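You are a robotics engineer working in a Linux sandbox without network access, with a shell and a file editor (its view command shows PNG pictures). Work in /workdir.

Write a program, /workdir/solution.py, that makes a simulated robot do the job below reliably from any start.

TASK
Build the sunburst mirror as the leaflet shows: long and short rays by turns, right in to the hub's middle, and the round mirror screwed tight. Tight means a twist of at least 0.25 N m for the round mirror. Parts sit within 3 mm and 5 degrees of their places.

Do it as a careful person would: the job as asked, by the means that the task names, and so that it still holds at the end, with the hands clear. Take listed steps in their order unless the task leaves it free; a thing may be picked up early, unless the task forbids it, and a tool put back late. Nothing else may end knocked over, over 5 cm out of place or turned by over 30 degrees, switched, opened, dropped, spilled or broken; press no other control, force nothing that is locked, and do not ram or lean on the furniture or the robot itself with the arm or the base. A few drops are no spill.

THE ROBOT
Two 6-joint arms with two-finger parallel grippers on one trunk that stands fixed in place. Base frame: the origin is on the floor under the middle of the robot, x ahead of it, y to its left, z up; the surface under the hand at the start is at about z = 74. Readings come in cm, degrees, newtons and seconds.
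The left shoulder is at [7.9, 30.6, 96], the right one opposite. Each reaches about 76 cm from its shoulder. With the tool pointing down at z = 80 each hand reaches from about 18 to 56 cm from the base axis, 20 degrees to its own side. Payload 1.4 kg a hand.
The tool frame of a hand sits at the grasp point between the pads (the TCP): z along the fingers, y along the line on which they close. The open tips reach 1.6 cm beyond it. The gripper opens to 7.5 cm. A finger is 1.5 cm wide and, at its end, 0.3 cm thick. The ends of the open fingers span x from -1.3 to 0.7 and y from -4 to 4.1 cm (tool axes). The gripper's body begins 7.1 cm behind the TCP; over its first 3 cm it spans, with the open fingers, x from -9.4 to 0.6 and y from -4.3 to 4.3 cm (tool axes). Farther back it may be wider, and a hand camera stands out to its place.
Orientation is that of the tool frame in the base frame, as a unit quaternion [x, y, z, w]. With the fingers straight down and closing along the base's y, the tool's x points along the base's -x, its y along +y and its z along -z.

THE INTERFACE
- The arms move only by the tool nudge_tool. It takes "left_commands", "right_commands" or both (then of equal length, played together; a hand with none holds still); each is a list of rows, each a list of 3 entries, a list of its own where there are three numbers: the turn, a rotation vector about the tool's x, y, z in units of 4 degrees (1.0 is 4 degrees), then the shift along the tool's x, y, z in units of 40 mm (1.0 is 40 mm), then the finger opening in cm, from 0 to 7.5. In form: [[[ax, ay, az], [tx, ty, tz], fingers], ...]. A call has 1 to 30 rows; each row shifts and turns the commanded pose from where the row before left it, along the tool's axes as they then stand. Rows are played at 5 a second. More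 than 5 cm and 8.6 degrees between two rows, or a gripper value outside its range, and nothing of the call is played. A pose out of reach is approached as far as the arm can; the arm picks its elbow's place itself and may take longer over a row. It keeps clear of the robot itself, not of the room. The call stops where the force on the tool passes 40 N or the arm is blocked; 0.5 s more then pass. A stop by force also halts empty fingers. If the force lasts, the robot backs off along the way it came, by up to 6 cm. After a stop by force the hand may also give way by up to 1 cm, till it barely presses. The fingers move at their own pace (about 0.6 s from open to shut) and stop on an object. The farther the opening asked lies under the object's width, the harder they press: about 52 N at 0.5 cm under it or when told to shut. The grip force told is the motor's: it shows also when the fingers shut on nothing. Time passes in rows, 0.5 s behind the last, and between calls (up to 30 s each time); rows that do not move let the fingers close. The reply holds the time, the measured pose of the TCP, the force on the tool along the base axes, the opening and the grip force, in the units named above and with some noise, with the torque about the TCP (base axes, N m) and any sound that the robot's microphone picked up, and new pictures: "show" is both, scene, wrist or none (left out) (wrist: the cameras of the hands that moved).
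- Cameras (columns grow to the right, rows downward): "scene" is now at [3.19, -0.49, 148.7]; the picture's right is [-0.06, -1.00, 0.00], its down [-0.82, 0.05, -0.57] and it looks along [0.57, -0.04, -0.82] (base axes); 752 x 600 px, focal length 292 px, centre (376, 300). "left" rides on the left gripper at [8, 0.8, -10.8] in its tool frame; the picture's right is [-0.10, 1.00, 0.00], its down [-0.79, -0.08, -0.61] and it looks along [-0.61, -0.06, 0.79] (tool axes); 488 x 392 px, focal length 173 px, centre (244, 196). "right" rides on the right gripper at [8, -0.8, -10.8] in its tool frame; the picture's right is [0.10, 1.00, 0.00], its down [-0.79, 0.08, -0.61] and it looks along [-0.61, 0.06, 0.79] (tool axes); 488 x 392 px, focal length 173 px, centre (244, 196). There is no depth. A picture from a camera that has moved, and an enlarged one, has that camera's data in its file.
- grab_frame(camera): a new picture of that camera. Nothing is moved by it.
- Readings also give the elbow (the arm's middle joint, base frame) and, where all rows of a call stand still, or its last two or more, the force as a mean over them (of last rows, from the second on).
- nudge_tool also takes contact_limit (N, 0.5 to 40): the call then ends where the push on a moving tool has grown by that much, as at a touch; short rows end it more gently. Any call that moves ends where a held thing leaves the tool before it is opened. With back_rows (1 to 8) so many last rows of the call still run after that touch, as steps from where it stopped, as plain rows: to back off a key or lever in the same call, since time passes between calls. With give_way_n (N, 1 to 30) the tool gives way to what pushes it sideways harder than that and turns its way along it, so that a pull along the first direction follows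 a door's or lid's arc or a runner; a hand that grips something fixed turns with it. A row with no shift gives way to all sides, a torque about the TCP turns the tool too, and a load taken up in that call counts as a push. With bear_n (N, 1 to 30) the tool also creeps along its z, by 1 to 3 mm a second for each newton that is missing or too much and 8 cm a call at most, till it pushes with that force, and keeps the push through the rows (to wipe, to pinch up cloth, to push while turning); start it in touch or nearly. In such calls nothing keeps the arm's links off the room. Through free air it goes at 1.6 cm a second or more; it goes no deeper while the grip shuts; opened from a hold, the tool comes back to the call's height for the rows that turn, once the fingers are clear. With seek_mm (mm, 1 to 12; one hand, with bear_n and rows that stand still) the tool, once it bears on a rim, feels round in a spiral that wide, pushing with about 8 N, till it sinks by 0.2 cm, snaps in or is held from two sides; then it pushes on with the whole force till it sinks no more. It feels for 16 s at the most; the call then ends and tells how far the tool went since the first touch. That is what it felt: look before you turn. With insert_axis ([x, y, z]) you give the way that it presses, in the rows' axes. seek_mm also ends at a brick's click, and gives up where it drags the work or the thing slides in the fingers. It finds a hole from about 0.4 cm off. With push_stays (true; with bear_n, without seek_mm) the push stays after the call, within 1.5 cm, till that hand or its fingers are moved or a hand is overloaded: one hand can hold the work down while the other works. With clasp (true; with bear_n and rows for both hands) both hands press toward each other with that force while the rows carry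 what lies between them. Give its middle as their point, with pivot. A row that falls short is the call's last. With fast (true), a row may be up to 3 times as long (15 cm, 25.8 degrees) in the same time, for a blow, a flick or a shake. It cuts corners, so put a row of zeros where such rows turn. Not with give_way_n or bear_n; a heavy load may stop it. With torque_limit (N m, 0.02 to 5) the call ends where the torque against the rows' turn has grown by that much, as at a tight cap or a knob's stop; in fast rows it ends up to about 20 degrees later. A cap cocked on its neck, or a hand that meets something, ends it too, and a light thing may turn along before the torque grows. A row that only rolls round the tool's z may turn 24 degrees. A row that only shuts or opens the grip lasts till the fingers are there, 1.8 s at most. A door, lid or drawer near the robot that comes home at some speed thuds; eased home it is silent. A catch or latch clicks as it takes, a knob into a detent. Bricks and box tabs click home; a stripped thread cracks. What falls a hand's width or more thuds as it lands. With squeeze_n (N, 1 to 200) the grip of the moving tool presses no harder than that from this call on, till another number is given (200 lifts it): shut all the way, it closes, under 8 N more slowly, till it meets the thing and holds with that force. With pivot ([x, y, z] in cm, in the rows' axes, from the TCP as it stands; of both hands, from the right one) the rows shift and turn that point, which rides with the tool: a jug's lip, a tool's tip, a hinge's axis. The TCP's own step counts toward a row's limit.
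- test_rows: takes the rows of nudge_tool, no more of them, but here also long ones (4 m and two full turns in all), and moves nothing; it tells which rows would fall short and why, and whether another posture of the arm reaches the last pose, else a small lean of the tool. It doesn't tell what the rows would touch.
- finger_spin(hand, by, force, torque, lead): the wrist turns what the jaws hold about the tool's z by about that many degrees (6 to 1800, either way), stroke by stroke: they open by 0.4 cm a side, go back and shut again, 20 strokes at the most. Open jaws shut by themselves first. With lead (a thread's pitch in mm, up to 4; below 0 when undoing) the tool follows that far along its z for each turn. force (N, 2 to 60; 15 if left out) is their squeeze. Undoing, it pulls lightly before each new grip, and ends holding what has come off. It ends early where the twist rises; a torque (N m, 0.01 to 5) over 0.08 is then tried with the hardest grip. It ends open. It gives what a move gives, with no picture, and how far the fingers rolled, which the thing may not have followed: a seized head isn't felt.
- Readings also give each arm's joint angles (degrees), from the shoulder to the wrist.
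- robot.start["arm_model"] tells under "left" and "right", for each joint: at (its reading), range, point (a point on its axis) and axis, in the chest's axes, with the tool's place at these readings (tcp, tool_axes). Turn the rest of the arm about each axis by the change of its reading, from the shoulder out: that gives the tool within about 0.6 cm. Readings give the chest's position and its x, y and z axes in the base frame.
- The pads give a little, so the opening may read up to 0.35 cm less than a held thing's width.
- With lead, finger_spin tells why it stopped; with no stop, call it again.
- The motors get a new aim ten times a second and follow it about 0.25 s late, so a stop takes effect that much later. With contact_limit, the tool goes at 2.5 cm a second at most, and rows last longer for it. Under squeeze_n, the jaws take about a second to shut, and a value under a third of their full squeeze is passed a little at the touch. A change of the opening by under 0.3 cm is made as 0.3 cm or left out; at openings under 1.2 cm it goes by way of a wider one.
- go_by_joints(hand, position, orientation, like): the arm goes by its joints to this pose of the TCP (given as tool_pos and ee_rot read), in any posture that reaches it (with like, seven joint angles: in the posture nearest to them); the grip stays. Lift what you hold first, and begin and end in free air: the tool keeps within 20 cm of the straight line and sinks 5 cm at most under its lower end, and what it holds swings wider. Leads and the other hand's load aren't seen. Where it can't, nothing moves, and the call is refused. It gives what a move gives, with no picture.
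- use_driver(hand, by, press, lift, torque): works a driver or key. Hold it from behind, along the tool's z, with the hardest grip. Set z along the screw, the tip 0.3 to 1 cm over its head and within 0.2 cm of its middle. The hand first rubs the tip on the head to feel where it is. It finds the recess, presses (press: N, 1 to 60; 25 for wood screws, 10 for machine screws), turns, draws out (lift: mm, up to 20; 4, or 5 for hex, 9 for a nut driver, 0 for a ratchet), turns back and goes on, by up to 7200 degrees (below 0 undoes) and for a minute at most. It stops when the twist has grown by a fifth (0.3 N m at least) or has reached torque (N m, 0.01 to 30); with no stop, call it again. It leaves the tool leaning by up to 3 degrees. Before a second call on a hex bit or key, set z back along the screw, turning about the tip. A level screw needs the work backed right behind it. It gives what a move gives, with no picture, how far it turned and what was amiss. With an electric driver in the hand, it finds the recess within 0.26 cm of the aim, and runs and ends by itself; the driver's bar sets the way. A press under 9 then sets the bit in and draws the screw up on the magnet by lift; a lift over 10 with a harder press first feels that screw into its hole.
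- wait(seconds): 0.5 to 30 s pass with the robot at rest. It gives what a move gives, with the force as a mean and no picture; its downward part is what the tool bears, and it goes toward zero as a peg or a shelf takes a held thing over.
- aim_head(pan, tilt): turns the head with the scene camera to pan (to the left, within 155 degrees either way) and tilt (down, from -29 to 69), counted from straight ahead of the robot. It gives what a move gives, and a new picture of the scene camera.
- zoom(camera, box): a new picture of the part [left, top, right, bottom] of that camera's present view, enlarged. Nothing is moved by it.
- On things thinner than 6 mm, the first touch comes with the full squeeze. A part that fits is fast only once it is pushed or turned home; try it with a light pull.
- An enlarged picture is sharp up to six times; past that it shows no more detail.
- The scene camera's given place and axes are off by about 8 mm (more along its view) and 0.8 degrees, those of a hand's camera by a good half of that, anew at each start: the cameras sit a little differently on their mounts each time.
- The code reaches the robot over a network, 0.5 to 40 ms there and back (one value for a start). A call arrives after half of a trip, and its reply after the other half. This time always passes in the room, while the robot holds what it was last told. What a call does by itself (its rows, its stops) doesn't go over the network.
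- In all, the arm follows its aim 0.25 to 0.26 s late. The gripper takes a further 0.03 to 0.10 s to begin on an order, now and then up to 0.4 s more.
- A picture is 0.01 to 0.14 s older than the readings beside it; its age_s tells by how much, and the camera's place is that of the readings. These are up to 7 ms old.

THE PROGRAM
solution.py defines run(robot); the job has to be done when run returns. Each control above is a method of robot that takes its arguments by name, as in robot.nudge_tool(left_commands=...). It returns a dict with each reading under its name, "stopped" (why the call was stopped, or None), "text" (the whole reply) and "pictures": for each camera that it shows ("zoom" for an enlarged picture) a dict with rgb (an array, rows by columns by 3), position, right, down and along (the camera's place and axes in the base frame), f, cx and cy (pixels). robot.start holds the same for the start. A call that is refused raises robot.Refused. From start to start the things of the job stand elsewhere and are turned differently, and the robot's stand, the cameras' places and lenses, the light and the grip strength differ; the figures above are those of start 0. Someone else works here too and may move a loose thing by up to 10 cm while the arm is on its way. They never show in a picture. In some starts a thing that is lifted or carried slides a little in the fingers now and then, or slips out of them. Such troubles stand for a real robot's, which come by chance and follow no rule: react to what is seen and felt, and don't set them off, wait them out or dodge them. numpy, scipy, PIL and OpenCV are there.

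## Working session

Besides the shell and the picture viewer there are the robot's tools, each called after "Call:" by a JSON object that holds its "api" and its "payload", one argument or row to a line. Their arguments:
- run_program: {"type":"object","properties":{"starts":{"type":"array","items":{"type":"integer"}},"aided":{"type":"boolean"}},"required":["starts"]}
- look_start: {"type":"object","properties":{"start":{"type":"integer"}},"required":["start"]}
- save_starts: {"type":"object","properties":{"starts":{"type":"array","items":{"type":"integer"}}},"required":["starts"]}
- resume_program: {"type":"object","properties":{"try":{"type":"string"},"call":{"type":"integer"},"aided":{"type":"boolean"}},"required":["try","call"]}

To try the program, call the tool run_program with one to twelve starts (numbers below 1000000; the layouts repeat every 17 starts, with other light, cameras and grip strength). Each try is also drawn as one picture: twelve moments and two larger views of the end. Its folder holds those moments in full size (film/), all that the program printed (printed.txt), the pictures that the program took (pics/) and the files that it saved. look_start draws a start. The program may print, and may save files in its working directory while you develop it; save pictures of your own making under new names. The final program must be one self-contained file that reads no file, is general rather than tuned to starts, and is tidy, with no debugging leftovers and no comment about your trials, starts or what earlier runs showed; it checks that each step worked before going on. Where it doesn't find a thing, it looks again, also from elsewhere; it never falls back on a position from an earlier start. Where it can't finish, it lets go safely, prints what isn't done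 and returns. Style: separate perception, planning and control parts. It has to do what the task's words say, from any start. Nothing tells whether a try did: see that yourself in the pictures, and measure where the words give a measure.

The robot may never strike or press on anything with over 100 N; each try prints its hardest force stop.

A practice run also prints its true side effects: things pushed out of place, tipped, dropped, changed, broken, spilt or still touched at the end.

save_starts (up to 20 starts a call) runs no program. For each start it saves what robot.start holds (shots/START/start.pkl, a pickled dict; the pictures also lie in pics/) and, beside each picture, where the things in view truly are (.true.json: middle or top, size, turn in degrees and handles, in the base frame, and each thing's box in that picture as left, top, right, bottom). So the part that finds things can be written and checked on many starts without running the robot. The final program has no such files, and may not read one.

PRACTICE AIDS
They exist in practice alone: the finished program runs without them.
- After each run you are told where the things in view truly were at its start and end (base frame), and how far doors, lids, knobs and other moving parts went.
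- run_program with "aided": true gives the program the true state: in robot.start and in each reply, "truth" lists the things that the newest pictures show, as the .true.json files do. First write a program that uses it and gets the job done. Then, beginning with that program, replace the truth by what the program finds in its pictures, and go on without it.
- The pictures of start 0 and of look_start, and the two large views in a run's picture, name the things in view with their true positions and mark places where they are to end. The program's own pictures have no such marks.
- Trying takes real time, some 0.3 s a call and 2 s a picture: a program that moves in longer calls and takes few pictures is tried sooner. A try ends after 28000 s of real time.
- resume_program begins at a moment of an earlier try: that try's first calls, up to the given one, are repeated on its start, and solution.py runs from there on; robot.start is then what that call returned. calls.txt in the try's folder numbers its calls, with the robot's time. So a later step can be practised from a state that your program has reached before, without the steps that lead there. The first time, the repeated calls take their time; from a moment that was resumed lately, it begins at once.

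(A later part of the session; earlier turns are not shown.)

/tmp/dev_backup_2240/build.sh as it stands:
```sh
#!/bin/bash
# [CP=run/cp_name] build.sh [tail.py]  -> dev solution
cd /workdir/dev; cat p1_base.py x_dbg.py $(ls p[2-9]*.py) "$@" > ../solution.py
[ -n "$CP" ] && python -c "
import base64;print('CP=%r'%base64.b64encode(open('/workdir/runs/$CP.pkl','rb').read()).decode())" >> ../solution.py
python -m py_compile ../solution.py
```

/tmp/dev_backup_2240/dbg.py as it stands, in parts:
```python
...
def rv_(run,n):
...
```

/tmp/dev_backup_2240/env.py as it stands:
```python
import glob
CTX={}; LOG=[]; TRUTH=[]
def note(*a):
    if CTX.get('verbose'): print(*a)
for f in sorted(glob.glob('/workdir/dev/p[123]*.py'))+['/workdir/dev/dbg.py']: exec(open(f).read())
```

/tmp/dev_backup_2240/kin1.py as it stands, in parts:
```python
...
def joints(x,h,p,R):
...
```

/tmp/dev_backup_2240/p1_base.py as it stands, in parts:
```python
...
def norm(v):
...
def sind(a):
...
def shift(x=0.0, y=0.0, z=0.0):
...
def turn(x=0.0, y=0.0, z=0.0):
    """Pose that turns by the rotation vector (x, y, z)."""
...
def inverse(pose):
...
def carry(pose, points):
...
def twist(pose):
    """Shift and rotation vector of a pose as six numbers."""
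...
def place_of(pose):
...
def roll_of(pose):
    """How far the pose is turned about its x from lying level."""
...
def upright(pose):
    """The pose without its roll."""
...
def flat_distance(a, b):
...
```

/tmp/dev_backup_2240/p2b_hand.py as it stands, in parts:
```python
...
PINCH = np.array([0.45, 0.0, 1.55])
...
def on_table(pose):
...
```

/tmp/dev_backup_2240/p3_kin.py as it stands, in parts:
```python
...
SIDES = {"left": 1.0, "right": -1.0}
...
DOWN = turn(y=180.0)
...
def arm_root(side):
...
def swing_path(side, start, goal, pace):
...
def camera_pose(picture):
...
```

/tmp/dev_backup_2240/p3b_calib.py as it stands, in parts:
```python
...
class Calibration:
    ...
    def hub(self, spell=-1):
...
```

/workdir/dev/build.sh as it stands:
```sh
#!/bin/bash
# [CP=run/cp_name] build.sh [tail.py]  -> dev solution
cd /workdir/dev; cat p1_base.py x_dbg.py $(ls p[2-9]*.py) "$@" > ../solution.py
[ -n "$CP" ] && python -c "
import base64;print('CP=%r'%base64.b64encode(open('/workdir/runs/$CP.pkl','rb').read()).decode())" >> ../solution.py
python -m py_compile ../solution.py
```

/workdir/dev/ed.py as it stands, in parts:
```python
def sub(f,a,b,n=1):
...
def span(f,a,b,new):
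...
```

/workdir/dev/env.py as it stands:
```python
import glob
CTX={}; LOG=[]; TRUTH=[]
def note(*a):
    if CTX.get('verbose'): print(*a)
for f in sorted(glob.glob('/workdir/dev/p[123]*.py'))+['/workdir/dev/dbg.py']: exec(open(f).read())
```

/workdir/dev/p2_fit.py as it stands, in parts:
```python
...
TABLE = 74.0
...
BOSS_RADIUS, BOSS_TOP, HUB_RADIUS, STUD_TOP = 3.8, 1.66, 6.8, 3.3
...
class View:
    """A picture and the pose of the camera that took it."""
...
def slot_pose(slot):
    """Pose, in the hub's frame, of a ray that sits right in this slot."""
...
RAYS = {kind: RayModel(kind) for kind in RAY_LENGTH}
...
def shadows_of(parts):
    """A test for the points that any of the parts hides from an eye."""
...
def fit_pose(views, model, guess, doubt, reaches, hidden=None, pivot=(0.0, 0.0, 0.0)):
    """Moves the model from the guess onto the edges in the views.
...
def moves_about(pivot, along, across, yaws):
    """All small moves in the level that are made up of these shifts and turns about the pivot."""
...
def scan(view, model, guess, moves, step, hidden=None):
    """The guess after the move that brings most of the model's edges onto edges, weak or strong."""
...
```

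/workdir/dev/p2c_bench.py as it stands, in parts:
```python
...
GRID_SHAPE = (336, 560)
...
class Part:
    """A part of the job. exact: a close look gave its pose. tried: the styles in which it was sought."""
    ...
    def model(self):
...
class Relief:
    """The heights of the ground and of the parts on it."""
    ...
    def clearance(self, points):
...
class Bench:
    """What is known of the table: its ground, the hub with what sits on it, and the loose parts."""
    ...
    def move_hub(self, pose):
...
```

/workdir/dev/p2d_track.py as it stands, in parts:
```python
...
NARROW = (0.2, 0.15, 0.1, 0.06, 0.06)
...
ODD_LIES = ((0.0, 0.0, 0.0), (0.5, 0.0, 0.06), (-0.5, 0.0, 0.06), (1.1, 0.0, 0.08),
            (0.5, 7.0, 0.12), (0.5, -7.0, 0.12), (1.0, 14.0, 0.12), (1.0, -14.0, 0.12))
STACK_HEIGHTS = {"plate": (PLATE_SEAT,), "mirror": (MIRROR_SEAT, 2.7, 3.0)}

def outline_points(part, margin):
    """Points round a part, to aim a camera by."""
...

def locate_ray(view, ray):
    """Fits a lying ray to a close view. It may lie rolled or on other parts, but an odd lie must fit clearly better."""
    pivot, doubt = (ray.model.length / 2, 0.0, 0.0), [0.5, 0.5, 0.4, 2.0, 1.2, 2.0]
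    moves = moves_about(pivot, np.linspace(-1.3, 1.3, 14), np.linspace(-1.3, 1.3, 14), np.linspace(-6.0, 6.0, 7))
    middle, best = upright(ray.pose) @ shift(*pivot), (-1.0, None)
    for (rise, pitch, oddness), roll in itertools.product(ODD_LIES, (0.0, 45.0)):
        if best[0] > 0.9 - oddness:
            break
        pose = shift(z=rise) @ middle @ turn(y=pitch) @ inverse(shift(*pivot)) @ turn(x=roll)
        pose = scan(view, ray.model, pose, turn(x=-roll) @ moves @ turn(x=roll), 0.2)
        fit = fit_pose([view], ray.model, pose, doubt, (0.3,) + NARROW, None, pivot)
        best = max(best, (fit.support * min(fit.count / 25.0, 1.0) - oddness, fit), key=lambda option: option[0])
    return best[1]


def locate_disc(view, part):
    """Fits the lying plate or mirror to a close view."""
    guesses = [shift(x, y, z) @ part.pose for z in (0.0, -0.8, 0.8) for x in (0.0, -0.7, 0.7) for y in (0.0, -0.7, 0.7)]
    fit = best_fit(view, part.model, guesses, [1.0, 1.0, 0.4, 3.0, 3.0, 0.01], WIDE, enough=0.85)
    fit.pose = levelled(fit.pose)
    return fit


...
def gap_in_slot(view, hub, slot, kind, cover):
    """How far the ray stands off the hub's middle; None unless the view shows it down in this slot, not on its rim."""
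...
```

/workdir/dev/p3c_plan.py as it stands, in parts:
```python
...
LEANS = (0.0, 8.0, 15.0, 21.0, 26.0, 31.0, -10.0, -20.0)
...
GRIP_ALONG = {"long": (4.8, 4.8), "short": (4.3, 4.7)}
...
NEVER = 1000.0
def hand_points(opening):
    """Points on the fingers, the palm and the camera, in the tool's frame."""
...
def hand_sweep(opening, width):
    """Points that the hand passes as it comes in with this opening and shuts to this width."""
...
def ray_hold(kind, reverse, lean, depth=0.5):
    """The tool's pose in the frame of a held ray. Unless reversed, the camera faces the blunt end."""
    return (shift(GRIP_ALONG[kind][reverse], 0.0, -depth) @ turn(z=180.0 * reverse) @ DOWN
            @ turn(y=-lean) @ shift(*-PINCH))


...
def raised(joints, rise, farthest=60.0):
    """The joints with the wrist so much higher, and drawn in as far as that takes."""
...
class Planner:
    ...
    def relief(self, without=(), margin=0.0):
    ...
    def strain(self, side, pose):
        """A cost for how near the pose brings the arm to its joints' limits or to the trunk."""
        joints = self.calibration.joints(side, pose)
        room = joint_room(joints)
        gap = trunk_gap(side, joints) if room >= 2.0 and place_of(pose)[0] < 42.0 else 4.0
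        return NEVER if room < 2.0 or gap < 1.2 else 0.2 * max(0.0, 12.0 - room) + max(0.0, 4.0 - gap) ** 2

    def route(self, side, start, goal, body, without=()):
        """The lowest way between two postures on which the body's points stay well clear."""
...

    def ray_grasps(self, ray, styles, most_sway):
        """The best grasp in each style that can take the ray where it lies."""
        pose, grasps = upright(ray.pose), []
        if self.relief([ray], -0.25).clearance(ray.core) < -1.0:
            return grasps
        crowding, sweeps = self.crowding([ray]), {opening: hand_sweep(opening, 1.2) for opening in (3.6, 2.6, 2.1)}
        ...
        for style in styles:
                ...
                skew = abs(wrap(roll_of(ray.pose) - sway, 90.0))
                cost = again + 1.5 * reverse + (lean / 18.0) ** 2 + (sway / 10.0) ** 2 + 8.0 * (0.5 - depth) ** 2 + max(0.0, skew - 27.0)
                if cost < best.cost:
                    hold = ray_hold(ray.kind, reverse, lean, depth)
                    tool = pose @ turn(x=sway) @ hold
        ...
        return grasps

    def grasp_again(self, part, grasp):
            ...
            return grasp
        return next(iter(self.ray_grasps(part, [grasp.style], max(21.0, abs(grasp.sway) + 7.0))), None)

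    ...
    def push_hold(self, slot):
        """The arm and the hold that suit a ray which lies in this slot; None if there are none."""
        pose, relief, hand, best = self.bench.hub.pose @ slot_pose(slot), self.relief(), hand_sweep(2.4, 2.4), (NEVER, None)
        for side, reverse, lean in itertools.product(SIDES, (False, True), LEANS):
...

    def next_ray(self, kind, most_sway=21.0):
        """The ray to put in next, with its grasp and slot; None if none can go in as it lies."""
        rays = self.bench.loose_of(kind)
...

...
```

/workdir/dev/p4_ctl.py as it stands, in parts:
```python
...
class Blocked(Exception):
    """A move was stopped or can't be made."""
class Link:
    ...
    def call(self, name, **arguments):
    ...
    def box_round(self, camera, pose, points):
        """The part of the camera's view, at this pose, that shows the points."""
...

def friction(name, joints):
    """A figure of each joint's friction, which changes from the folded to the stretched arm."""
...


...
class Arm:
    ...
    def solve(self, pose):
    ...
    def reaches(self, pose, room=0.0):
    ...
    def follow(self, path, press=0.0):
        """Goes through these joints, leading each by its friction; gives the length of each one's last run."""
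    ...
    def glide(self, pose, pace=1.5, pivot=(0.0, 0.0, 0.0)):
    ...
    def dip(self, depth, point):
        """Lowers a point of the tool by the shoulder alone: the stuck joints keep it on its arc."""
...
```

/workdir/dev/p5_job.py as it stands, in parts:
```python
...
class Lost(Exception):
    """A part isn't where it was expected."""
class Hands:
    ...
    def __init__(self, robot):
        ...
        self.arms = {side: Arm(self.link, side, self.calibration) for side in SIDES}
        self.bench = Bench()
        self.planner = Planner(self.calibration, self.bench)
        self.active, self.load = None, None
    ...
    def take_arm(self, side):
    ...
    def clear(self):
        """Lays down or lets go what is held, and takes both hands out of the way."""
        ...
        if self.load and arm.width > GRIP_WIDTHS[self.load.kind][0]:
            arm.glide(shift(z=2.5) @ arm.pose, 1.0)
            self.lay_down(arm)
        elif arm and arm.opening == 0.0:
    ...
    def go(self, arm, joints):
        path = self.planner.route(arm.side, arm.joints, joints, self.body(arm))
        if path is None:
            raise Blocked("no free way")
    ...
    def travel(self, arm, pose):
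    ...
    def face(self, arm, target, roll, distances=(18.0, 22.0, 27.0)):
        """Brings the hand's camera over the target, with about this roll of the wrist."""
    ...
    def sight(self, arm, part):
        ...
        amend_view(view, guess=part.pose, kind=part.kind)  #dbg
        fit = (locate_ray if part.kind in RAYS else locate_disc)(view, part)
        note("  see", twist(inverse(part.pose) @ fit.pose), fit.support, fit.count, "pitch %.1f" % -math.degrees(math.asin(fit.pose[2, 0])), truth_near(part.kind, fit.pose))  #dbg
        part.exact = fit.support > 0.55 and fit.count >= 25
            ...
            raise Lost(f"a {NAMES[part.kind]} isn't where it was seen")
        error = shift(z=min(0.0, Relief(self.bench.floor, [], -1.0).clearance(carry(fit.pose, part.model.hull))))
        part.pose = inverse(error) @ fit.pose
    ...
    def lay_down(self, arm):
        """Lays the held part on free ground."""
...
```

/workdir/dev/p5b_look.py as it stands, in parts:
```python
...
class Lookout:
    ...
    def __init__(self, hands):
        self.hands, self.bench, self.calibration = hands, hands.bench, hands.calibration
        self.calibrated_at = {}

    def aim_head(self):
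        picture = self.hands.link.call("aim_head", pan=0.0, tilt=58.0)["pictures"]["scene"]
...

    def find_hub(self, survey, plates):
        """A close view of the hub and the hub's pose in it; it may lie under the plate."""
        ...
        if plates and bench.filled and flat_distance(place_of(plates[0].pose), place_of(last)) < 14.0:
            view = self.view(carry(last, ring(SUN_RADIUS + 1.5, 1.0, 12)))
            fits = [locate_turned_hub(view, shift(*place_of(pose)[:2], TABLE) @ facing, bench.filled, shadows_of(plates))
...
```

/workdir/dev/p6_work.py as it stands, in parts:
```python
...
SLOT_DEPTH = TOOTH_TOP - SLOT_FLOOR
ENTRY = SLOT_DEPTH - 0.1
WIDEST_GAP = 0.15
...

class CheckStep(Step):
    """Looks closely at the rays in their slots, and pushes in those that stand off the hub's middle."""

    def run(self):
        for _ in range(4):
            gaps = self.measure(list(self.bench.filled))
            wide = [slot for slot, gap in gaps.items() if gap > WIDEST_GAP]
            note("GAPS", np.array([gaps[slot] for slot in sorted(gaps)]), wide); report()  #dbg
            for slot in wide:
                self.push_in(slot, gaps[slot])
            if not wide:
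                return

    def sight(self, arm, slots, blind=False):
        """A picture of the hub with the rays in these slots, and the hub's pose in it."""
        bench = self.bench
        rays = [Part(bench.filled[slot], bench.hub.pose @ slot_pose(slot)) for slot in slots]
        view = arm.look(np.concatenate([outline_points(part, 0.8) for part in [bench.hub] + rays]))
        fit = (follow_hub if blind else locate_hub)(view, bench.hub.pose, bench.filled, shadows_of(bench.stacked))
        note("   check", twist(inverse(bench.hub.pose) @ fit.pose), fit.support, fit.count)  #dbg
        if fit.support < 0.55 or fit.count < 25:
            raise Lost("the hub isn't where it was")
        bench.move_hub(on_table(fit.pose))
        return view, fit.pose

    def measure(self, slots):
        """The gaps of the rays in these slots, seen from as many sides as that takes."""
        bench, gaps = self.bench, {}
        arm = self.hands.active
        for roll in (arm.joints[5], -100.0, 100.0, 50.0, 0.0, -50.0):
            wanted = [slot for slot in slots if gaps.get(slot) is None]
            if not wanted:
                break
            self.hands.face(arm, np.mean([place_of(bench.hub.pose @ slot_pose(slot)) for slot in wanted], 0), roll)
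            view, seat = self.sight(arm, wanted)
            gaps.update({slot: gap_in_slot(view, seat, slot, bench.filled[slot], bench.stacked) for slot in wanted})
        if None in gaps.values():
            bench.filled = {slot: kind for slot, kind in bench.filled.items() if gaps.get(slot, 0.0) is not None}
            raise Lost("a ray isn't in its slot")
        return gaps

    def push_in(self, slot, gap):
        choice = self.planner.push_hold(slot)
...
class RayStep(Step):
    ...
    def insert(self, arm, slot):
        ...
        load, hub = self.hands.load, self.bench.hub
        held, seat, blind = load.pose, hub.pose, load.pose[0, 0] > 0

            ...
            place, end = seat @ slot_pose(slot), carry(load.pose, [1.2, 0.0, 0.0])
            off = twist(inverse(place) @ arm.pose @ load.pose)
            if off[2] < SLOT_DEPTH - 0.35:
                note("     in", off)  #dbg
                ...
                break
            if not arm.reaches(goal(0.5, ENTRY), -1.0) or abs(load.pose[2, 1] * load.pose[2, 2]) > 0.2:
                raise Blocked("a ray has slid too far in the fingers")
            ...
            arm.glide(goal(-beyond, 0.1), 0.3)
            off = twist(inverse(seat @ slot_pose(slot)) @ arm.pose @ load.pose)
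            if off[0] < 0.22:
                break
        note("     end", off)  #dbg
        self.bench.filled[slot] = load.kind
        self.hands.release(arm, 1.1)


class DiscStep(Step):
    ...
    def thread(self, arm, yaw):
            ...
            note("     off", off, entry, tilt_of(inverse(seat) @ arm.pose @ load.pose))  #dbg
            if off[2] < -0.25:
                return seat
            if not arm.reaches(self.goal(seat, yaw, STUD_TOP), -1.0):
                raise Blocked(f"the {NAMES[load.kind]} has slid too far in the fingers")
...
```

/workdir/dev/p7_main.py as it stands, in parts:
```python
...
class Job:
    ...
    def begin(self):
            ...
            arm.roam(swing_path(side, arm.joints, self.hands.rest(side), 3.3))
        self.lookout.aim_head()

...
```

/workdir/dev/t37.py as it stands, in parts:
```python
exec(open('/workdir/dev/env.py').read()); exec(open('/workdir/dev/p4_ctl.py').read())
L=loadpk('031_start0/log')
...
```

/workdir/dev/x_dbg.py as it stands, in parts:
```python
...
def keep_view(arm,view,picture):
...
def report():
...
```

```bash
cd /workdir/dev; grep -h PUSH /workdir/runs/03[67]_*/notes.txt | sed 's/  */ /g' | cut -c1-120; python - <<'E'
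import pickle,numpy as np
np.set_printoptions(precision=2,suppress=True,linewidth=200)
L=pickle.load(open('/workdir/runs/037_start7/log.pkl','rb'))
idx=[i for i,e in enumerate(L) if e['tag']=='settle' and e['tol'][0]==0.04]
for i in idx[-7:]:
    j=i-1
    while L[j]['tag']=='tap': j-=1
    print('---',L[j+1].get('q0'))
    for e in L[j+1:i]: print(e['steps'],e['lead'],e['q']-e['q0'])
    print('err',L[i]['err'])
E
```

```text
[644 1017s v197] PUSH 7 0.15 left True 1.06 [-0.05 -0.05 -0. -0.12 0.13 0.01]
[674 1060s v202] PUSH 7 0.19 left True 1.08 [-0.04 -0.03 -0.01 -0.01 0.1 -0.05]
[894 1375s v257] PUSH 2 0.49 left False 1.09 [-0.5 -0.01 0.04 0.17 0.08 -0.17]
[909 1394s v258] PUSH 4 0.21 left True 1.09 [-0.12 -0.03 0. -0.14 0.2 0.04]
[932 1432s v264] PUSH 0 0.31 left False 1.09 [-0.34 0.03 0.07 0.27 0.64 0.02]
[944 1446s v265] PUSH 2 0.54 left False 1.09 [-0.58 0.04 0.06 0.27 0.61 0.12]
[955 1458s v266] PUSH 3 0.16 left False 1.10 [-0.19 0.01 -0.01 0.01 0.05 0.06]
[1032 1592s v287] PUSH 10 0.28 left False 1.09 [-0.07 -0.02 0.01 -0.31 -0.03 -0.19]
[1049 1610s v288] PUSH 9 0.22 left False 1.10 [-0.22 0.04 -0.02 -0.1 0. 0.02]
[846 1342s v246] PUSH 8 0.15 left True 1.09 [-0.07 -0.04 0.02 0.02 -0.01 -0.02]
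[861 1361s v247] PUSH 10 0.19 left False 1.09 [-0.14 0.07 0.05 0.25 0.43 -0. ]
[981 1436s v267] PUSH 4 0.20 right False 0.00 [-0. 0. 0. 0. -0. -0.]
[1010 1477s v272] PUSH 4 0.19 right False 1.10 [-0.2 0.04 0.16 -0.24 0.82 0.13]
[890 1293s v221] PUSH 11 0.33 right False 1.08 [-0.34 -0.03 0.03 -0.06 0.13 -0.14]
[904 1309s v222] PUSH 13 0.43 right False 1.08 [-0.46 -0.04 0.06 -0.51 0.45 0.21]
[915 1321s v223] PUSH 12 0.16 right False 1.08 [-0.17 0.02 0.05 0.11 0.62 -0.04]
[931 1348s v224] PUSH 6 0.37 left True 1.08 [-0.41 -0.08 0.01 1.16 0.23 0.06]
[951 1389s v229] PUSH 11 0.18 right False 1.08 [-0.22 -0. 0. 0.04 -0.1 -0.1 ]
[1027 1521s v250] PUSH 9 0.71 left False 1.08 [-1.07 -0.02 0.09 -1.24 0.02 0.6 ]
[1045 1544s v251] PUSH 7 0.22 left True 1.08 [-0.17 -0.06 0.05 0.01 0.23 0.09]
[1069 1582s v256] PUSH 10 0.65 left False 1.08 [-0.65 0.09 0.31 -0.14 1.51 -0.06]
[1082 1596s v257] PUSH 8 0.22 left False 1.08 [-0.27 0.04 -0.01 0.05 -0.19 0.08]
[1206 1802s v296] PUSH 11 0.25 right False 1.08 [-0.18 0.02 0.03 0.02 0.44 -0.14]
[1223 1829s v297] PUSH 8 0.30 left False 1.08 [-0.17 -0. 0.02 -0. -0. -0.01]
[1258 1882s v304] PUSH 7 0.15 left True 1.08 [-0.04 0. 0. 0.06 0.08 -0.2 ]
[1288 1926s v309] PUSH 7 0.21 left True 1.08 [-0.09 -0.06 -0.01 -0.09 0.15 -0.02]
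[1303 1945s v310] PUSH 10 0.16 left False 1.08 [-0.19 0.15 -0.06 0.07 0.2 0.06]
[1324 1968s v311] PUSH 6 0.28 left True 1.08 [-0.04 0.01 0.03 0.33 -0.01 0.02]
[1354 2015s v316] PUSH 7 0.22 left True 1.08 [-0.05 -0.02 -0.02 -0.02 0.15 -0.11]
[1369 2039s v317] PUSH 11 1.01 right False 1.08 [-0.92 -0.02 -0. 0.05 0.13 -0.15]
--- [-60.49  47.53  87.56  46.73  -2.71  88.13]
[0.28 0.   0.   0.   0.41 0.14] [1.11 0.   0.   0.   1.8  1.13] [ 0.07  0.02 -0.02  0.07  0.02  0.09]
[0.23 0.   0.   0.   0.35 0.25] [1.27 0.   0.   0.   2.12 1.54] [ 0.12 -0.07  0.06 -0.01  0.01  0.39]
[ 0.    0.    0.    0.    0.59 -0.13] [ 0.    0.    0.    0.    3.29 -1.08] [-0.02 -0.01  0.02 -0.09  0.08 -0.12]
[0.24 0.   0.   0.   0.   0.  ] [1.44 0.   0.   0.   0.   0.  ] [ 0.13  0.03 -0.04 -0.01 -0.24 -0.07]
[ 0.    0.    0.    0.    0.5  -0.17] [ 0.    0.    0.    0.    3.55 -1.23] [-0.07 -0.02 -0.    0.06  0.14 -0.06]
err [ 0.17 -0.    0.02 -0.   -0.   -0.01]
--- [-47.06  45.46  91.31  46.09  -3.52 -52.6 ]
[ 0.    0.    0.   -0.25  0.47  0.  ] [ 0.    0.    0.   -1.16  1.96  0.  ] [ 0.   -0.02  0.02 -0.09  0.1  -0.  ]
[ 0.    0.    0.   -0.18  0.37  0.  ] [ 0.    0.    0.   -1.23  2.19  0.  ] [-0.01  0.01 -0.03  0.05 -0.   -0.01]
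[ 0.    0.    0.   -0.19  0.4   0.  ] [ 0.    0.    0.   -1.61  2.77  0.  ] [ 0.   -0.01  0.03 -0.06 -0.    0.  ]
[ 0.    0.    0.   -0.18  0.4   0.  ] [ 0.    0.    0.   -1.78  3.27  0.  ] [-0.15  0.02 -0.05  0.08  0.15 -0.01]
[ 0.26  0.    0.   -0.19  0.    0.13] [ 1.08  0.    0.   -2.2   0.    1.09] [ 0.18 -0.01  0.03 -0.08 -0.21  0.23]
err [ 0.15  0.    0.    0.06  0.08 -0.2 ]
--- [-47.47  45.48  91.11  46.2   -2.4  -52.81]
[ 0.28  0.    0.   -0.32  0.    0.26] [ 1.11  0.    0.   -1.35  0.    1.48] [ 0.13  0.   -0.02 -0.01 -0.22  0.5 ]
[ 0.    0.    0.   -0.29  0.54 -0.32] [ 0.    0.    0.   -1.73  2.15 -1.68] [-0.04 -0.03  0.02 -0.01  0.1  -0.18]
[ 0.    0.    0.   -0.29  0.53 -0.19] [ 0.    0.    0.   -2.14  2.62 -1.54] [-0.02 -0.    0.    0.   -0.01 -0.11]
[ 0.    0.    0.   -0.3   0.58 -0.09] [ 0.    0.    0.   -2.59  3.27 -1.39] [ 0.    0.04 -0.01 -0.01  0.2  -0.17]
[ 0.    0.    0.   -0.29  0.38  0.05] [ 0.    0.    0.   -3.    3.2   0.44] [-0.01 -0.01  0.01  0.01  0.1   0.06]
err [ 0.16 -0.06 -0.01 -0.09  0.15 -0.02]
--- [-52.39  66.61  49.71  60.27  -8.87  44.94]
[0.   0.   0.   0.32 0.42 0.05] [0.   0.   0.   1.26 1.8  0.86] [ 0.01 -0.01  0.09 -0.08  0.28 -0.03]
[0.   0.   0.   0.29 0.14 0.04] [0.   0.   0.   1.7  1.26 0.97] [ 0.09 -0.05  0.13 -0.09 -0.03  0.06]
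[ 0.    0.    0.    0.27 -0.07  0.  ] [ 0.    0.    0.    2.14 -0.8   0.  ] [ 0.07  0.03 -0.06  0.04 -0.09  0.02]
[ 0.    0.    0.    0.27 -0.17  0.02] [ 0.    0.    0.    2.47 -1.07  0.86] [-0.    0.01 -0.01  0.08 -0.01  0.09]
[ 0.    0.    0.    0.21 -0.17  0.  ] [ 0.    0.    0.    2.6  -1.35  0.  ] [ 0.04  0.11 -0.18  0.11  0.03  0.02]
err [ 0.01  0.15 -0.06  0.07  0.2   0.06]
--- [-44.74  43.37  95.37  44.02  -3.87 -24.1 ]
[ 0.21  0.    0.   -0.62  0.    0.1 ] [ 0.96  0.    0.   -2.1   0.    1.01] [ 0.15 -0.07  0.07 -0.1  -0.32  0.22]
[ 0.    0.    0.   -0.59  0.42 -0.12] [ 0.    0.    0.   -2.52  1.83 -1.08] [-0.01 -0.01 -0.    0.01 -0.01 -0.01]
[ 0.    0.    0.   -0.59  0.45 -0.12] [ 0.    0.    0.   -3.01  2.42 -1.29] [ 0.05 -0.    0.    0.    0.   -0.09]
[ 0.    0.    0.   -0.59  0.35  0.  ] [ 0.    0.    0.   -3.53  2.61  0.  ] [-0.01  0.   -0.01 -0.   -0.   -0.  ]
[ 0.    0.    0.   -0.58  0.36  0.  ] [ 0.    0.    0.   -4.    3.15  0.  ] [-0.04  0.   -0.   -0.03  0.02 -0.01]
err [ 0.29  0.01  0.03  0.33 -0.01  0.02]
--- [-47.41  45.44  91.48  45.6   -2.83 -52.4 ]
[ 0.28  0.    0.   -0.33  0.    0.26] [ 1.11  0.    0.   -1.36  0.    1.48] [ 0.07 -0.    0.01 -0.02 -0.07  0.1 ]
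[ 0.    0.    0.   -0.33  0.54  0.  ] [ 0.    0.    0.   -1.82  2.15  0.  ] [-0.07  0.    0.01  0.    0.1  -0.03]
[ 0.26  0.    0.   -0.34  0.    0.17] [ 1.33  0.    0.   -2.33  0.    1.51] [ 0.12 -0.01  0.02 -0.06 -0.08  0.12]
[ 0.    0.    0.   -0.3   0.4  -0.06] [ 0.    0.    0.   -2.65  2.25 -0.87] [-0.07  0.01 -0.02  0.05  0.04 -0.16]
[ 0.    0.    0.   -0.32  0.5   0.05] [ 0.    0.    0.   -3.2   3.05  1.23] [-0.06 -0.    0.03 -0.08  0.14  0.08]
err [ 0.21 -0.02 -0.02 -0.02  0.15 -0.11]
--- [ 25.2   36.75 106.13  31.73  -0.83  97.12]
[ 0.7   0.18  0.   -0.37  0.7   0.7 ] [ 1.93  2.1   0.   -1.49  2.62  2.82] [ 0.52  0.11 -0.04 -0.22  0.33  0.76]
[0.56 0.   0.   0.   0.7  0.45] [1.88 0.   0.   0.   3.12 1.96] [ 0.22 -0.07  0.01  0.1   0.    0.21]
[ 0.7   0.    0.   -0.12  0.    0.42] [ 2.55  0.    0.   -1.1   0.    2.3 ] [ 0.14 -0.02 -0.04  0.08 -0.27  0.21]
[ 0.44  0.    0.   -0.11  0.53  0.14] [ 2.54  0.    0.   -1.36  3.14  1.83] [ 0.49  0.02  0.02 -0.2   0.01  0.31]
[ 0.    0.    0.    0.    0.42 -0.21] [ 0.    0.    0.    0.    3.33 -1.33] [-0.01 -0.   -0.03  0.2   0.07  0.03]
err [ 0.13 -0.02 -0.    0.05  0.13 -0.15]
```

```bash
cd /workdir/dev; sed -n 1,45p p2b_hand.py; sed -n 1,146p p2c_bench.py | sed -n 55,146p; python - <<'E'
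exec(open('/workdir/dev/env.py').read())
for kind in RAYS:
  for rev in (False,True):
    out=[]
    for lean in (-20,-10,0,8,15,26):
        P=carry(slot_pose(0)@ray_hold(kind,rev,lean,0.3),hand_points(1.1)); F=np.concatenate([P[:-1]*(1-t)+P[1:]*t for t in (0,)])
        r=np.hypot(F[:,0],F[:,1]); 
        d=lambda R,H: np.hypot(np.maximum(r-R,0),np.maximum(F[:,2]-H,0)).min()
        b=np.linalg.norm(P-carry(slot_pose(0),RAYS[kind].ball),axis=1).min()-1.2
        out.append('%d: %.2f/%.2f/%.2f'%(lean,d(6.8,1.44),d(6.6,3.2),b))
    print(kind,rev,*out)
E
```

```text
# ---------------------------------------------------------------------------
# Perception: the hub and the hand's own fingers
# ---------------------------------------------------------------------------

FINGER_TIP = np.array([0.75, 0.15, 1.3])
FINGER_END = 1.6
PINCH = np.array([0.45, 0.0, 1.55])
FINGER = np.array([[[x, y, z] for x in xs for y in (-0.08, thick)] for z, xs, thick in (
    (FINGER_END, (0.1, 0.7), 0.35), (-0.6, (-1.7, 0.1), 1.05), (-4.6, (-5.5, -0.4), 3.3), (-7.1, (-8.0, -0.6), 3.3))])
PALM = np.array([[x, y, z] for x in (-9.4, 0.6) for y in (-4.8, 4.8) for z in (-7.1, -10.0)])


def sample(image, pixels):
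    return cv2.remap(image, (pixels - 0.5).astype(np.float32), None, cv2.INTER_LINEAR,
                     borderMode=cv2.BORDER_REPLICATE)


def hand_mask(view, tool, opening):
    """The pixels of a hand's picture that show the hand itself."""
    mask = np.zeros(view.rgb.shape[:2], np.uint8)
    finger = FINGER + [0.0, opening / 2, 0.0]
    for body in [part.reshape(-1, 3) * [1, side, 1] for part in (finger[:2], finger[1:]) for side in (1, -1)] + [PALM]:
        pixels = np.clip(view.project(carry(tool, body)), -20000, 20000)
        cv2.fillConvexPoly(mask, cv2.convexHull(pixels.astype(np.int32)), 1)
    return mask


def same_slots(hub, like):
    """The hub's pose, turned by whole slots to come nearest to the other pose."""
    return hub @ turn(z=round(yaw_of(inverse(hub) @ like) / SLOT_STEP) * SLOT_STEP)


def on_table(pose):
    return shift(pose[0, 3], pose[1, 3], TABLE) @ turn(z=yaw_of(pose))


def seek_hub(view, guess, radius, turns):
    """Coarse pose of the hub near the guess, from its dark teeth and lighter slots, and a score."""
    colour = cv2.GaussianBlur(view.rgb.astype(np.float32), (0, 0), 1.0) + 3.0
    brown = np.clip(np.log(colour[..., 0] * colour[..., 2] / colour[..., 1] ** 2), -0.35, 0.15)
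    toothy = brown - 0.3 * np.log(colour.mean(2))
    line = np.arange(-radius, radius + 0.1, 0.25)
    shifts = np.array([[x, y, 0.0] for x in line for y in line])
    best = (-1.0, guess)
    for yaw in turns:


class Part:
    """A part of the job. exact: a close look gave its pose. tried: the styles in which it was sought."""

    def __init__(self, kind, pose):
        self.kind, self.pose = kind, pose
        self.exact, self.tried = False, []

    @property
    def model(self):
        return MODELS[self.kind]

    @property
    def core(self):
        return carry(self.pose, self.model.bulk[:, :3])

    def overlaps(self, other):
        """Whether the other part is of this kind and takes up much the same room."""
        gaps = np.linalg.norm(self.core[:, None, :2] - other.core[:, :2], axis=2)
        return other.kind == self.kind and (gaps.min(1) < 0.9).mean() > 0.4

    def recall(self, earlier):
        """Takes over what was learnt about this part if it still lies as before."""
        for other in earlier:
            if other.kind == self.kind and np.abs(other.core - self.core)[:, :2].max() < 1.2:
                self.tried = other.tried
                if other.exact:
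                    self.pose, self.exact = other.pose, True


class Relief:
    """The heights of the ground and of the parts on it."""

    def __init__(self, ground, parts, margin=0.0):
        discs = [(*place[:2], place[2] + rise, radius) for part in parts
                 for place, (radius, rise) in zip(part.core, part.model.bulk[:, 3:])]
        heights = np.zeros_like(ground)
        for disc in sorted(discs, key=lambda disc: disc[2]):
            paint(heights, disc[:2], disc[3], disc[2])
        self.heights = grown(np.maximum(heights, ground), margin)

    def clearance(self, points):
        return float((points[:, 2] - lookup(self.heights, points)).min())

    def overlap(self, points):
        """About how many of the points lie in something."""
        return float(np.clip((lookup(self.heights, points) - points[:, 2]) / 0.5, 0.0, 1.0).sum())


class Bench:
    """What is known of the table: its ground, the hub with what sits on it, and the loose parts."""

    def __init__(self):
        self.table = np.zeros(GRID_SHAPE, bool)
        self.floor = np.full(GRID_SHAPE, TABLE, np.float32)
        self.ground = self.floor.copy()
        self.hub = None
        self.filled = {}
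        self.stacked = []
        self.loose = []
        self.tight = False

    def built(self):
        """The hub and all that sits on it."""
        seated = [Part(kind, self.hub.pose @ slot_pose(slot)) for slot, kind in self.filled.items()]
        return [self.hub] + seated + self.stacked if self.hub else []

    def move_hub(self, pose):
        for part in self.stacked:
            part.pose = shift(*place_of(pose) - place_of(self.hub.pose)) @ part.pose
        self.hub.pose = pose

    def parts(self):
        return self.built() + self.loose

    def loose_of(self, kind):
        return [part for part in self.loose if part.kind == kind]

    def lacking(self, kind):
        """How many parts of this kind have yet to go on the hub."""
        return COUNTS[kind] - sum(part.kind == kind for part in self.built())

    def next_kind(self):
        return next((kind for kind in COUNTS if self.lacking(kind) > 0), None)

    def slot_choices(self, kind):
        """The sets of free slots that this kind of ray may fill: long and short go by turns."""
        starts = {(slot + (other != kind)) % 2 for slot, other in self.filled.items()} or {0, 1}
        return [[slot for slot in range(start, SLOTS, 2) if slot not in self.filled] for start in sorted(starts)]


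long False -20: 1.56/1.76/1.27 -10: 1.56/1.76/2.26 0: 1.57/1.77/3.04 8: 1.58/1.78/3.66 15: 1.59/1.79/4.05 26: 1.46/1.30/4.49
long True -20: 0.29/0.00/4.78 -10: 0.49/0.00/4.78 0: 0.76/0.00/4.78 8: 0.99/0.23/4.79 15: 1.18/0.60/4.80 26: 1.34/1.18/4.63
short False -20: 1.07/1.27/0.04 -10: 1.06/1.26/0.54 0: 1.07/1.27/0.93 8: 1.08/1.28/1.24 15: 1.09/1.29/1.43 26: 1.00/0.89/1.69
short True -20: 0.19/0.00/1.51 -10: 0.41/0.00/1.51 0: 0.69/0.00/1.52 8: 0.92/0.16/1.54 15: 1.08/0.52/1.53 26: 1.24/1.09/1.42
```

```bash
cd /workdir/dev; python - <<'E'
from ed import *
# ---- perception
f='p2d_track.py'
span(f,'def locate_ray(view, ray):','\n\ndef locate_disc','''def locate_ray(view, ray, floor):
    """Fits a lying ray to a close view. It may lie rolled or on other parts, but an odd lie must fit clearly better."""
    pivot, doubt = (ray.model.length / 2, 0.0, 0.0), [0.5, 0.5, 0.4, 2.0, 1.2, 2.0]
    moves = moves_about(pivot, np.linspace(-1.3, 1.3, 14), np.linspace(-1.3, 1.3, 14), np.linspace(-6.0, 6.0, 7))
    middle, best = upright(ray.pose) @ shift(*pivot), (-1.0, None)
    for (rise, pitch, odd_lie), (roll, odd_roll) in itertools.product(ODD_LIES, ODD_ROLLS):
        if best[0] < 0.9 - odd_lie - odd_roll:
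            pose = shift(z=rise) @ middle @ turn(y=pitch) @ inverse(shift(*pivot)) @ turn(x=roll)
            pose = scan(view, ray.model, pose, turn(x=-roll) @ moves @ turn(x=roll), 0.2)
            fit = fit_pose([view], ray.model, pose, doubt, (0.3,) + NARROW, None, pivot)
            sunk = max(0.0, -0.5 - floor.clearance(carry(fit.pose, ray.model.hull)))
            score = fit.support * min(fit.count / 25.0, 1.0) - odd_lie - odd_roll - 0.3 * sunk
            best = max(best, (score, fit), key=lambda option: option[0])
    return best[1]
''')
sub(f,'STACK_HEIGHTS =','ODD_ROLLS = ((0.0, 0.0), (45.0, 0.0), (22.0, 0.04), (-22.0, 0.04))\nSTACK_HEIGHTS =')
# ---- planning
f='p3c_plan.py'
sub(f,'''    return (shift(GRIP_ALONG[kind][reverse], 0.0, -depth) @ turn(z=180.0 * reverse) @ DOWN
            @ turn(y=-lean) @ shift(*-PINCH))''','''    along = GRIP_ALONG[kind][reverse] - (kind == "short" and not reverse) * min(lean, 0.0) ** 2 / 800.0
    return shift(along, 0.0, -depth) @ turn(z=180.0 * reverse) @ DOWN @ turn(y=-lean) @ shift(*-PINCH)''')
sub(f,'''        return NEVER if room < 2.0 or gap < 1.2 else 0.2 * max(0.0, 12.0 - room) + max(0.0, 4.0 - gap) ** 2''',
'''        if room < 2.0 or gap < 1.2:
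            return NEVER
        return 0.2 * max(0.0, 12.0 - room) + 0.12 * max(0.0, 54.0 - joints[2]) + max(0.0, 4.0 - gap) ** 2''')
sub(f,'''    def ray_grasps(self, ray, styles, most_sway):
        """The best grasp in each style that can take the ray where it lies."""''','''    def ray_grasps(self, ray, styles, most_sway, swayed=None):
        """The best grasp in each style that can take the ray where it lies; a hand that is swayed prefers to stay so."""''')
sub(f,'''                cost = again + 1.5 * reverse + (lean / 18.0) ** 2 + (sway / 10.0) ** 2 + 8.0 * (0.5 - depth) ** 2 + max(0.0, skew - 27.0)
''','''                cost = again + 1.5 * reverse + (lean / 18.0) ** 2 + (sway / 10.0) ** 2 + 8.0 * (0.5 - depth) ** 2
                cost += max(0.0, skew - 27.0) + (0.3 * abs(sway - swayed) if swayed else 0.0)
''')
sub(f,"max(21.0, abs(grasp.sway) + 7.0))), None)","max(21.0, abs(grasp.sway) + 7.0), grasp.sway)), None)")
span(f,'''        pose, relief, hand, best = self.bench.hub.pose @ slot_pose(slot), self.relief(), hand_sweep''','''\n    def next_ray''','''        bench, kind, hand, best = self.bench, self.bench.filled[slot], hand_sweep(2.4, 2.4), (NEVER, None)
        reliefs = self.relief(), Relief(bench.floor, [bench.hub] + bench.stacked, 0.5)
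        for side, reverse, lean in itertools.product(SIDES, (False, True), LEANS):
            hold = shift(1.2 * (kind == "long")) @ ray_hold(kind, reverse, lean, 0.3)
            tool = bench.hub.pose @ slot_pose(slot) @ hold
            cost = self.strain(side, tool) + self.strain(side, tool @ shift(z=-3.0)) + 1.5 * reverse + (lean / 18.0) ** 2
            if cost < best[0] and all(relief.clearance(carry(tool, hand)) > 0.0 for relief in reliefs):
                best = (cost, (side, hold))
        return best[1]
''')
# ---- control
f='p4_ctl.py'
sub(f,'''def friction(name, joints):''','''class Head:
    """The head's camera, which keeps one direction."""

    def __init__(self, link, calibration):
        self.link, self.calibration = link, calibration

    def aim(self):
        picture = self.link.call("aim_head", pan=0.0, tilt=58.0)["pictures"]["scene"]
        self.calibration.told["scene"] = camera_pose(picture)

    def look(self, points=None):
        """A new picture, enlarged round the points."""
        pose = self.calibration.camera("scene")
        picture = self.link.picture("scene", None if points is None else self.link.box_round("scene", pose, points))
        keep_view(None, View(picture, pose), picture)  #dbg
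        return View(picture, pose)


def friction(name, joints):''')
f='p5b_look.py'
span(f,'    def aim_head(self):','    def find_hub(','')
sub(f,'self.view(','self.head.look(',0)
sub(f,'self.hands, self.bench, self.calibration = hands, hands.bench, hands.calibration','self.hands, self.head, self.bench, self.calibration = hands, hands.head, hands.bench, hands.calibration')
sub('p7_main.py','self.lookout.aim_head()','self.hands.head.aim()')
f='p5_job.py'
sub(f,'''        self.bench = Bench()
''','''        self.head = Head(self.link, self.calibration)
        self.bench = Bench()
''')
sub(f,'''            arm.glide(shift(z=2.5) @ arm.pose, 1.0)
            self.lay_down(arm)''','''            arm.follow(swing_path(arm.side, arm.joints, raised(arm.joints, 2.5), 1.0))
            self.lay_down(arm)''')
sub(f,'''        fit = (locate_ray if part.kind in RAYS else locate_disc)(view, part)
''','''        floor = Relief(self.bench.floor, [], -1.0)
        fit = locate_ray(view, part, floor) if part.kind in RAYS else locate_disc(view, part)
''')
sub(f,"error = shift(z=min(0.0, Relief(self.bench.floor, [], -1.0).clearance(carry(fit.pose, part.model.hull))))","error = shift(z=np.clip(floor.clearance(carry(fit.pose, part.model.hull)), -0.7, 0.0))")
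sub(f,'''        path = self.planner.route(arm.side, arm.joints, joints, self.body(arm))
''','''        """Takes the arm to these joints, with room for a held part to slide lower."""
        body = self.body(arm)
        body = np.r_[body, body + [0.0, 0.0, 1.0]] if self.load else body
        path = self.planner.route(arm.side, arm.joints, joints, body)
''')
f='p6_work.py'
span(f,'class CheckStep(Step):','    def push_in(','''class CheckStep(Step):
    """Looks closely at the rays in their slots, and pushes in those that stand off the hub's middle."""

    def run(self):
        for _ in range(4):
            gaps = self.measure(self.bench.filled)
            wide = [slot for slot, gap in gaps.items() if gap > WIDEST_GAP + 0.04 * len(self.bench.stacked)]
            note("GAPS", np.array([gaps[slot] for slot in sorted(gaps)]), wide); report()  #dbg
            for slot in wide:
                self.push_in(slot, gaps[slot])
            if not wide:
                return

    def sight(self, camera, slots, blind=False):
        """A picture of the hub with the rays in these slots, and the hub's pose in it."""
        bench = self.bench
        rays = [Part(bench.filled[slot], bench.hub.pose @ slot_pose(slot)) for slot in slots]
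        view = camera.look(np.concatenate([outline_points(part, 1.2) for part in [bench.hub] + rays]))
        fit = (follow_hub if blind else locate_hub)(view, bench.hub.pose, bench.filled, shadows_of(bench.stacked))
        note("   check", twist(inverse(bench.hub.pose) @ fit.pose), fit.support, fit.count)  #dbg
        if fit.support < 0.55 or fit.count < 25:
            raise Lost("the hub isn't where it was")
        bench.move_hub(on_table(fit.pose))
        return view, fit.pose

    def cameras(self, doubts):
        """The head's camera, then a hand's at one side after another, as long as rays are in doubt."""
        hands = self.hands
        hands.clear()
        yield hands.head
        for roll in (0.0, -100.0, 100.0, 50.0, -50.0):
            if doubts:
                target = np.mean([place_of(self.bench.hub.pose @ slot_pose(slot)) for slot in doubts], 0)
                arm = hands.take_arm(min(SIDES, key=lambda side: flat_distance(target, arm_root(side))))
                hands.face(arm, target, roll)
                yield arm

    def measure(self, slots):
        """The gaps of the rays in these slots."""
        bench, gaps, doubts = self.bench, {}, set(slots)
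        for camera in self.cameras(doubts):
            view, seat = self.sight(camera, doubts)
            gaps.update({slot: gap_in_slot(view, seat, slot, bench.filled[slot], bench.stacked) for slot in doubts})
            doubts -= {slot for slot in doubts if gaps[slot] is not None}
        if doubts:
            bench.filled = {slot: kind for slot, kind in bench.filled.items() if slot not in doubts}
            raise Lost("a ray isn't in its slot")
        return gaps

''')
span(f,'''        held, seat, blind = load.pose, hub.pose, load.pose[0, 0] > 0''','''            if not arm.reaches(goal(0.5''','''        held, seat, blind, bias = load.pose, hub.pose, load.pose[0, 0] > 0, 0.0

        def goal(gap, rise):
            return seat @ slot_pose(slot) @ shift(gap, 0.0, rise - bias) @ inverse(load.pose)

        if blind:
            self.hands.face(arm, place_of(seat), arm.solve(goal(0.0, 0.0))[5])
        else:
            self.hands.travel(arm, goal(0.45, SLOT_DEPTH + 1.8))
        seat = self.sight(arm, seat, slot, held, False)
        held, hub.pose = load.pose, on_table(seat)
        if blind:
            self.hands.travel(arm, goal(0.45, SLOT_DEPTH + 1.5))
        for _ in range(12):
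            place, end = seat @ slot_pose(slot) @ shift(z=-bias), carry(load.pose, [1.2, 0.0, 0.0])
            off = twist(inverse(place) @ arm.pose @ load.pose)
            if off[2] < SLOT_DEPTH - 0.35:
                note("     in", off)  #dbg
                if abs(off[1] + 1.3 * sind(off[5])) < (0.11 if off[2] > 0.15 else 0.22):
                    break
                if bias > 0.5:
                    raise Blocked("a ray has come down beside its slot")
                bias += 0.3  # beside the slot, the ray must be higher than it seems
                continue
''')
sub(f,"arm.reaches(goal(0.5, ENTRY), -1.0)","arm.reaches(goal(0.5, ENTRY), -6.0)")
sub(f,"off = twist(inverse(seat @ slot_pose(slot)) @ arm.pose @ load.pose)\n            if off[0]","off = twist(inverse(place) @ arm.pose @ load.pose)\n            if off[0]")
sub(f,'''        note("     end", off)  #dbg
''','''        note("     end", off)  #dbg
        if off[2] > 0.35:
            arm.dip(off[2] - 0.15, end)
''')
sub(f,"if off[2] < -0.25:\n","if off[2] < (-0.1 if norm(off[:2]) < 0.1 else -0.25):\n")
sub(f,"arm.reaches(self.goal(seat, yaw, STUD_TOP), -1.0)","arm.reaches(self.goal(seat, yaw, STUD_TOP), -6.0)")
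sub(f,'''        self.bench.filled[slot] = load.kind
''','''        self.bench.filled[slot], hub.pose = load.kind, on_table(seat)
''')
E
sed -n 1,12p p2c_bench.py; grep -n "def grown" -A12 p2c_bench.py; python - <<'E'
exec(open('/workdir/dev/env.py').read())
v=rv_('037_start6',77); fl=Relief(np.full(GRID_SHAPE,TABLE,np.float32),[],-1.0)
import time; t=time.time(); f=locate_ray(v,Part('long',v.rec['guess']),fl); print(time.time()-t,f.support,roll_of(f.pose),carry(f.pose,[6.1,0,0]),twist(inverse(v.rec['guess'])@f.pose))
E
```

```text
# ---------------------------------------------------------------------------
# Perception: what lies where on the table
# ---------------------------------------------------------------------------

CELL = 0.25
GRID_CORNER = np.array([8.0, -70.0])
GRID_SHAPE = (336, 560)
COUNTS = {"long": SLOTS // 2, "short": SLOTS // 2, "plate": 1, "mirror": 1}
NAMES = {"long": "long ray", "short": "short ray", "plate": "pearl plate", "mirror": "round mirror"}


def cell_of(points):
30:def grown(grid, margin):
31-    """The grid with its high values spread by the margin, or its low ones if that is negative."""
32-    size = 2 * round(abs(margin) / CELL) + 1
33-    disc = cv2.getStructuringElement(cv2.MORPH_ELLIPSE, (size, size))
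34-    return cv2.dilate(grid, disc) if margin > 0 else cv2.erode(grid, disc)
35-
36-
37-def lying(kind, middle, yaw, floor):
38-    """The pose in which a ray with this middle and yaw comes to rest on the floor."""
39-    model = RAYS[kind]
40-    blunt, along = middle - heading(yaw) * model.length / 2, model.bulk[:, 0]
41-    least = lookup(floor, blunt + np.outer(along, heading(yaw))) + model.bulk[:, 4]
42-    pitches = np.arange(-0.3, 0.3, 0.005)
0.24419236183166504 0.8673780487804876 21.471838115530854 [39.74 15.87 75.51] [-0.61  0.66  0.47 21.47  1.52 -0.37]
```

```bash
cd /workdir/dev && ./build.sh && python3 -m py_compile ../solution.py && wc -l ../solution.py p*.py && ls /workdir | head -80
```

```text
  2747 ../solution.py
   111 p1_base.py
   379 p2_fit.py
    87 p2b_hand.py
   146 p2c_bench.py
   149 p2d_track.py
   215 p2e_survey.py
   121 p3_kin.py
    86 p3b_calib.py
   378 p3c_plan.py
   252 p4_ctl.py
   195 p5_job.py
   128 p5b_look.py
   374 p6_work.py
    89 p7_main.py
    20 plot.py
  5477 total
__pycache__
dev
pics
runs
shots
solution.py
start0
```

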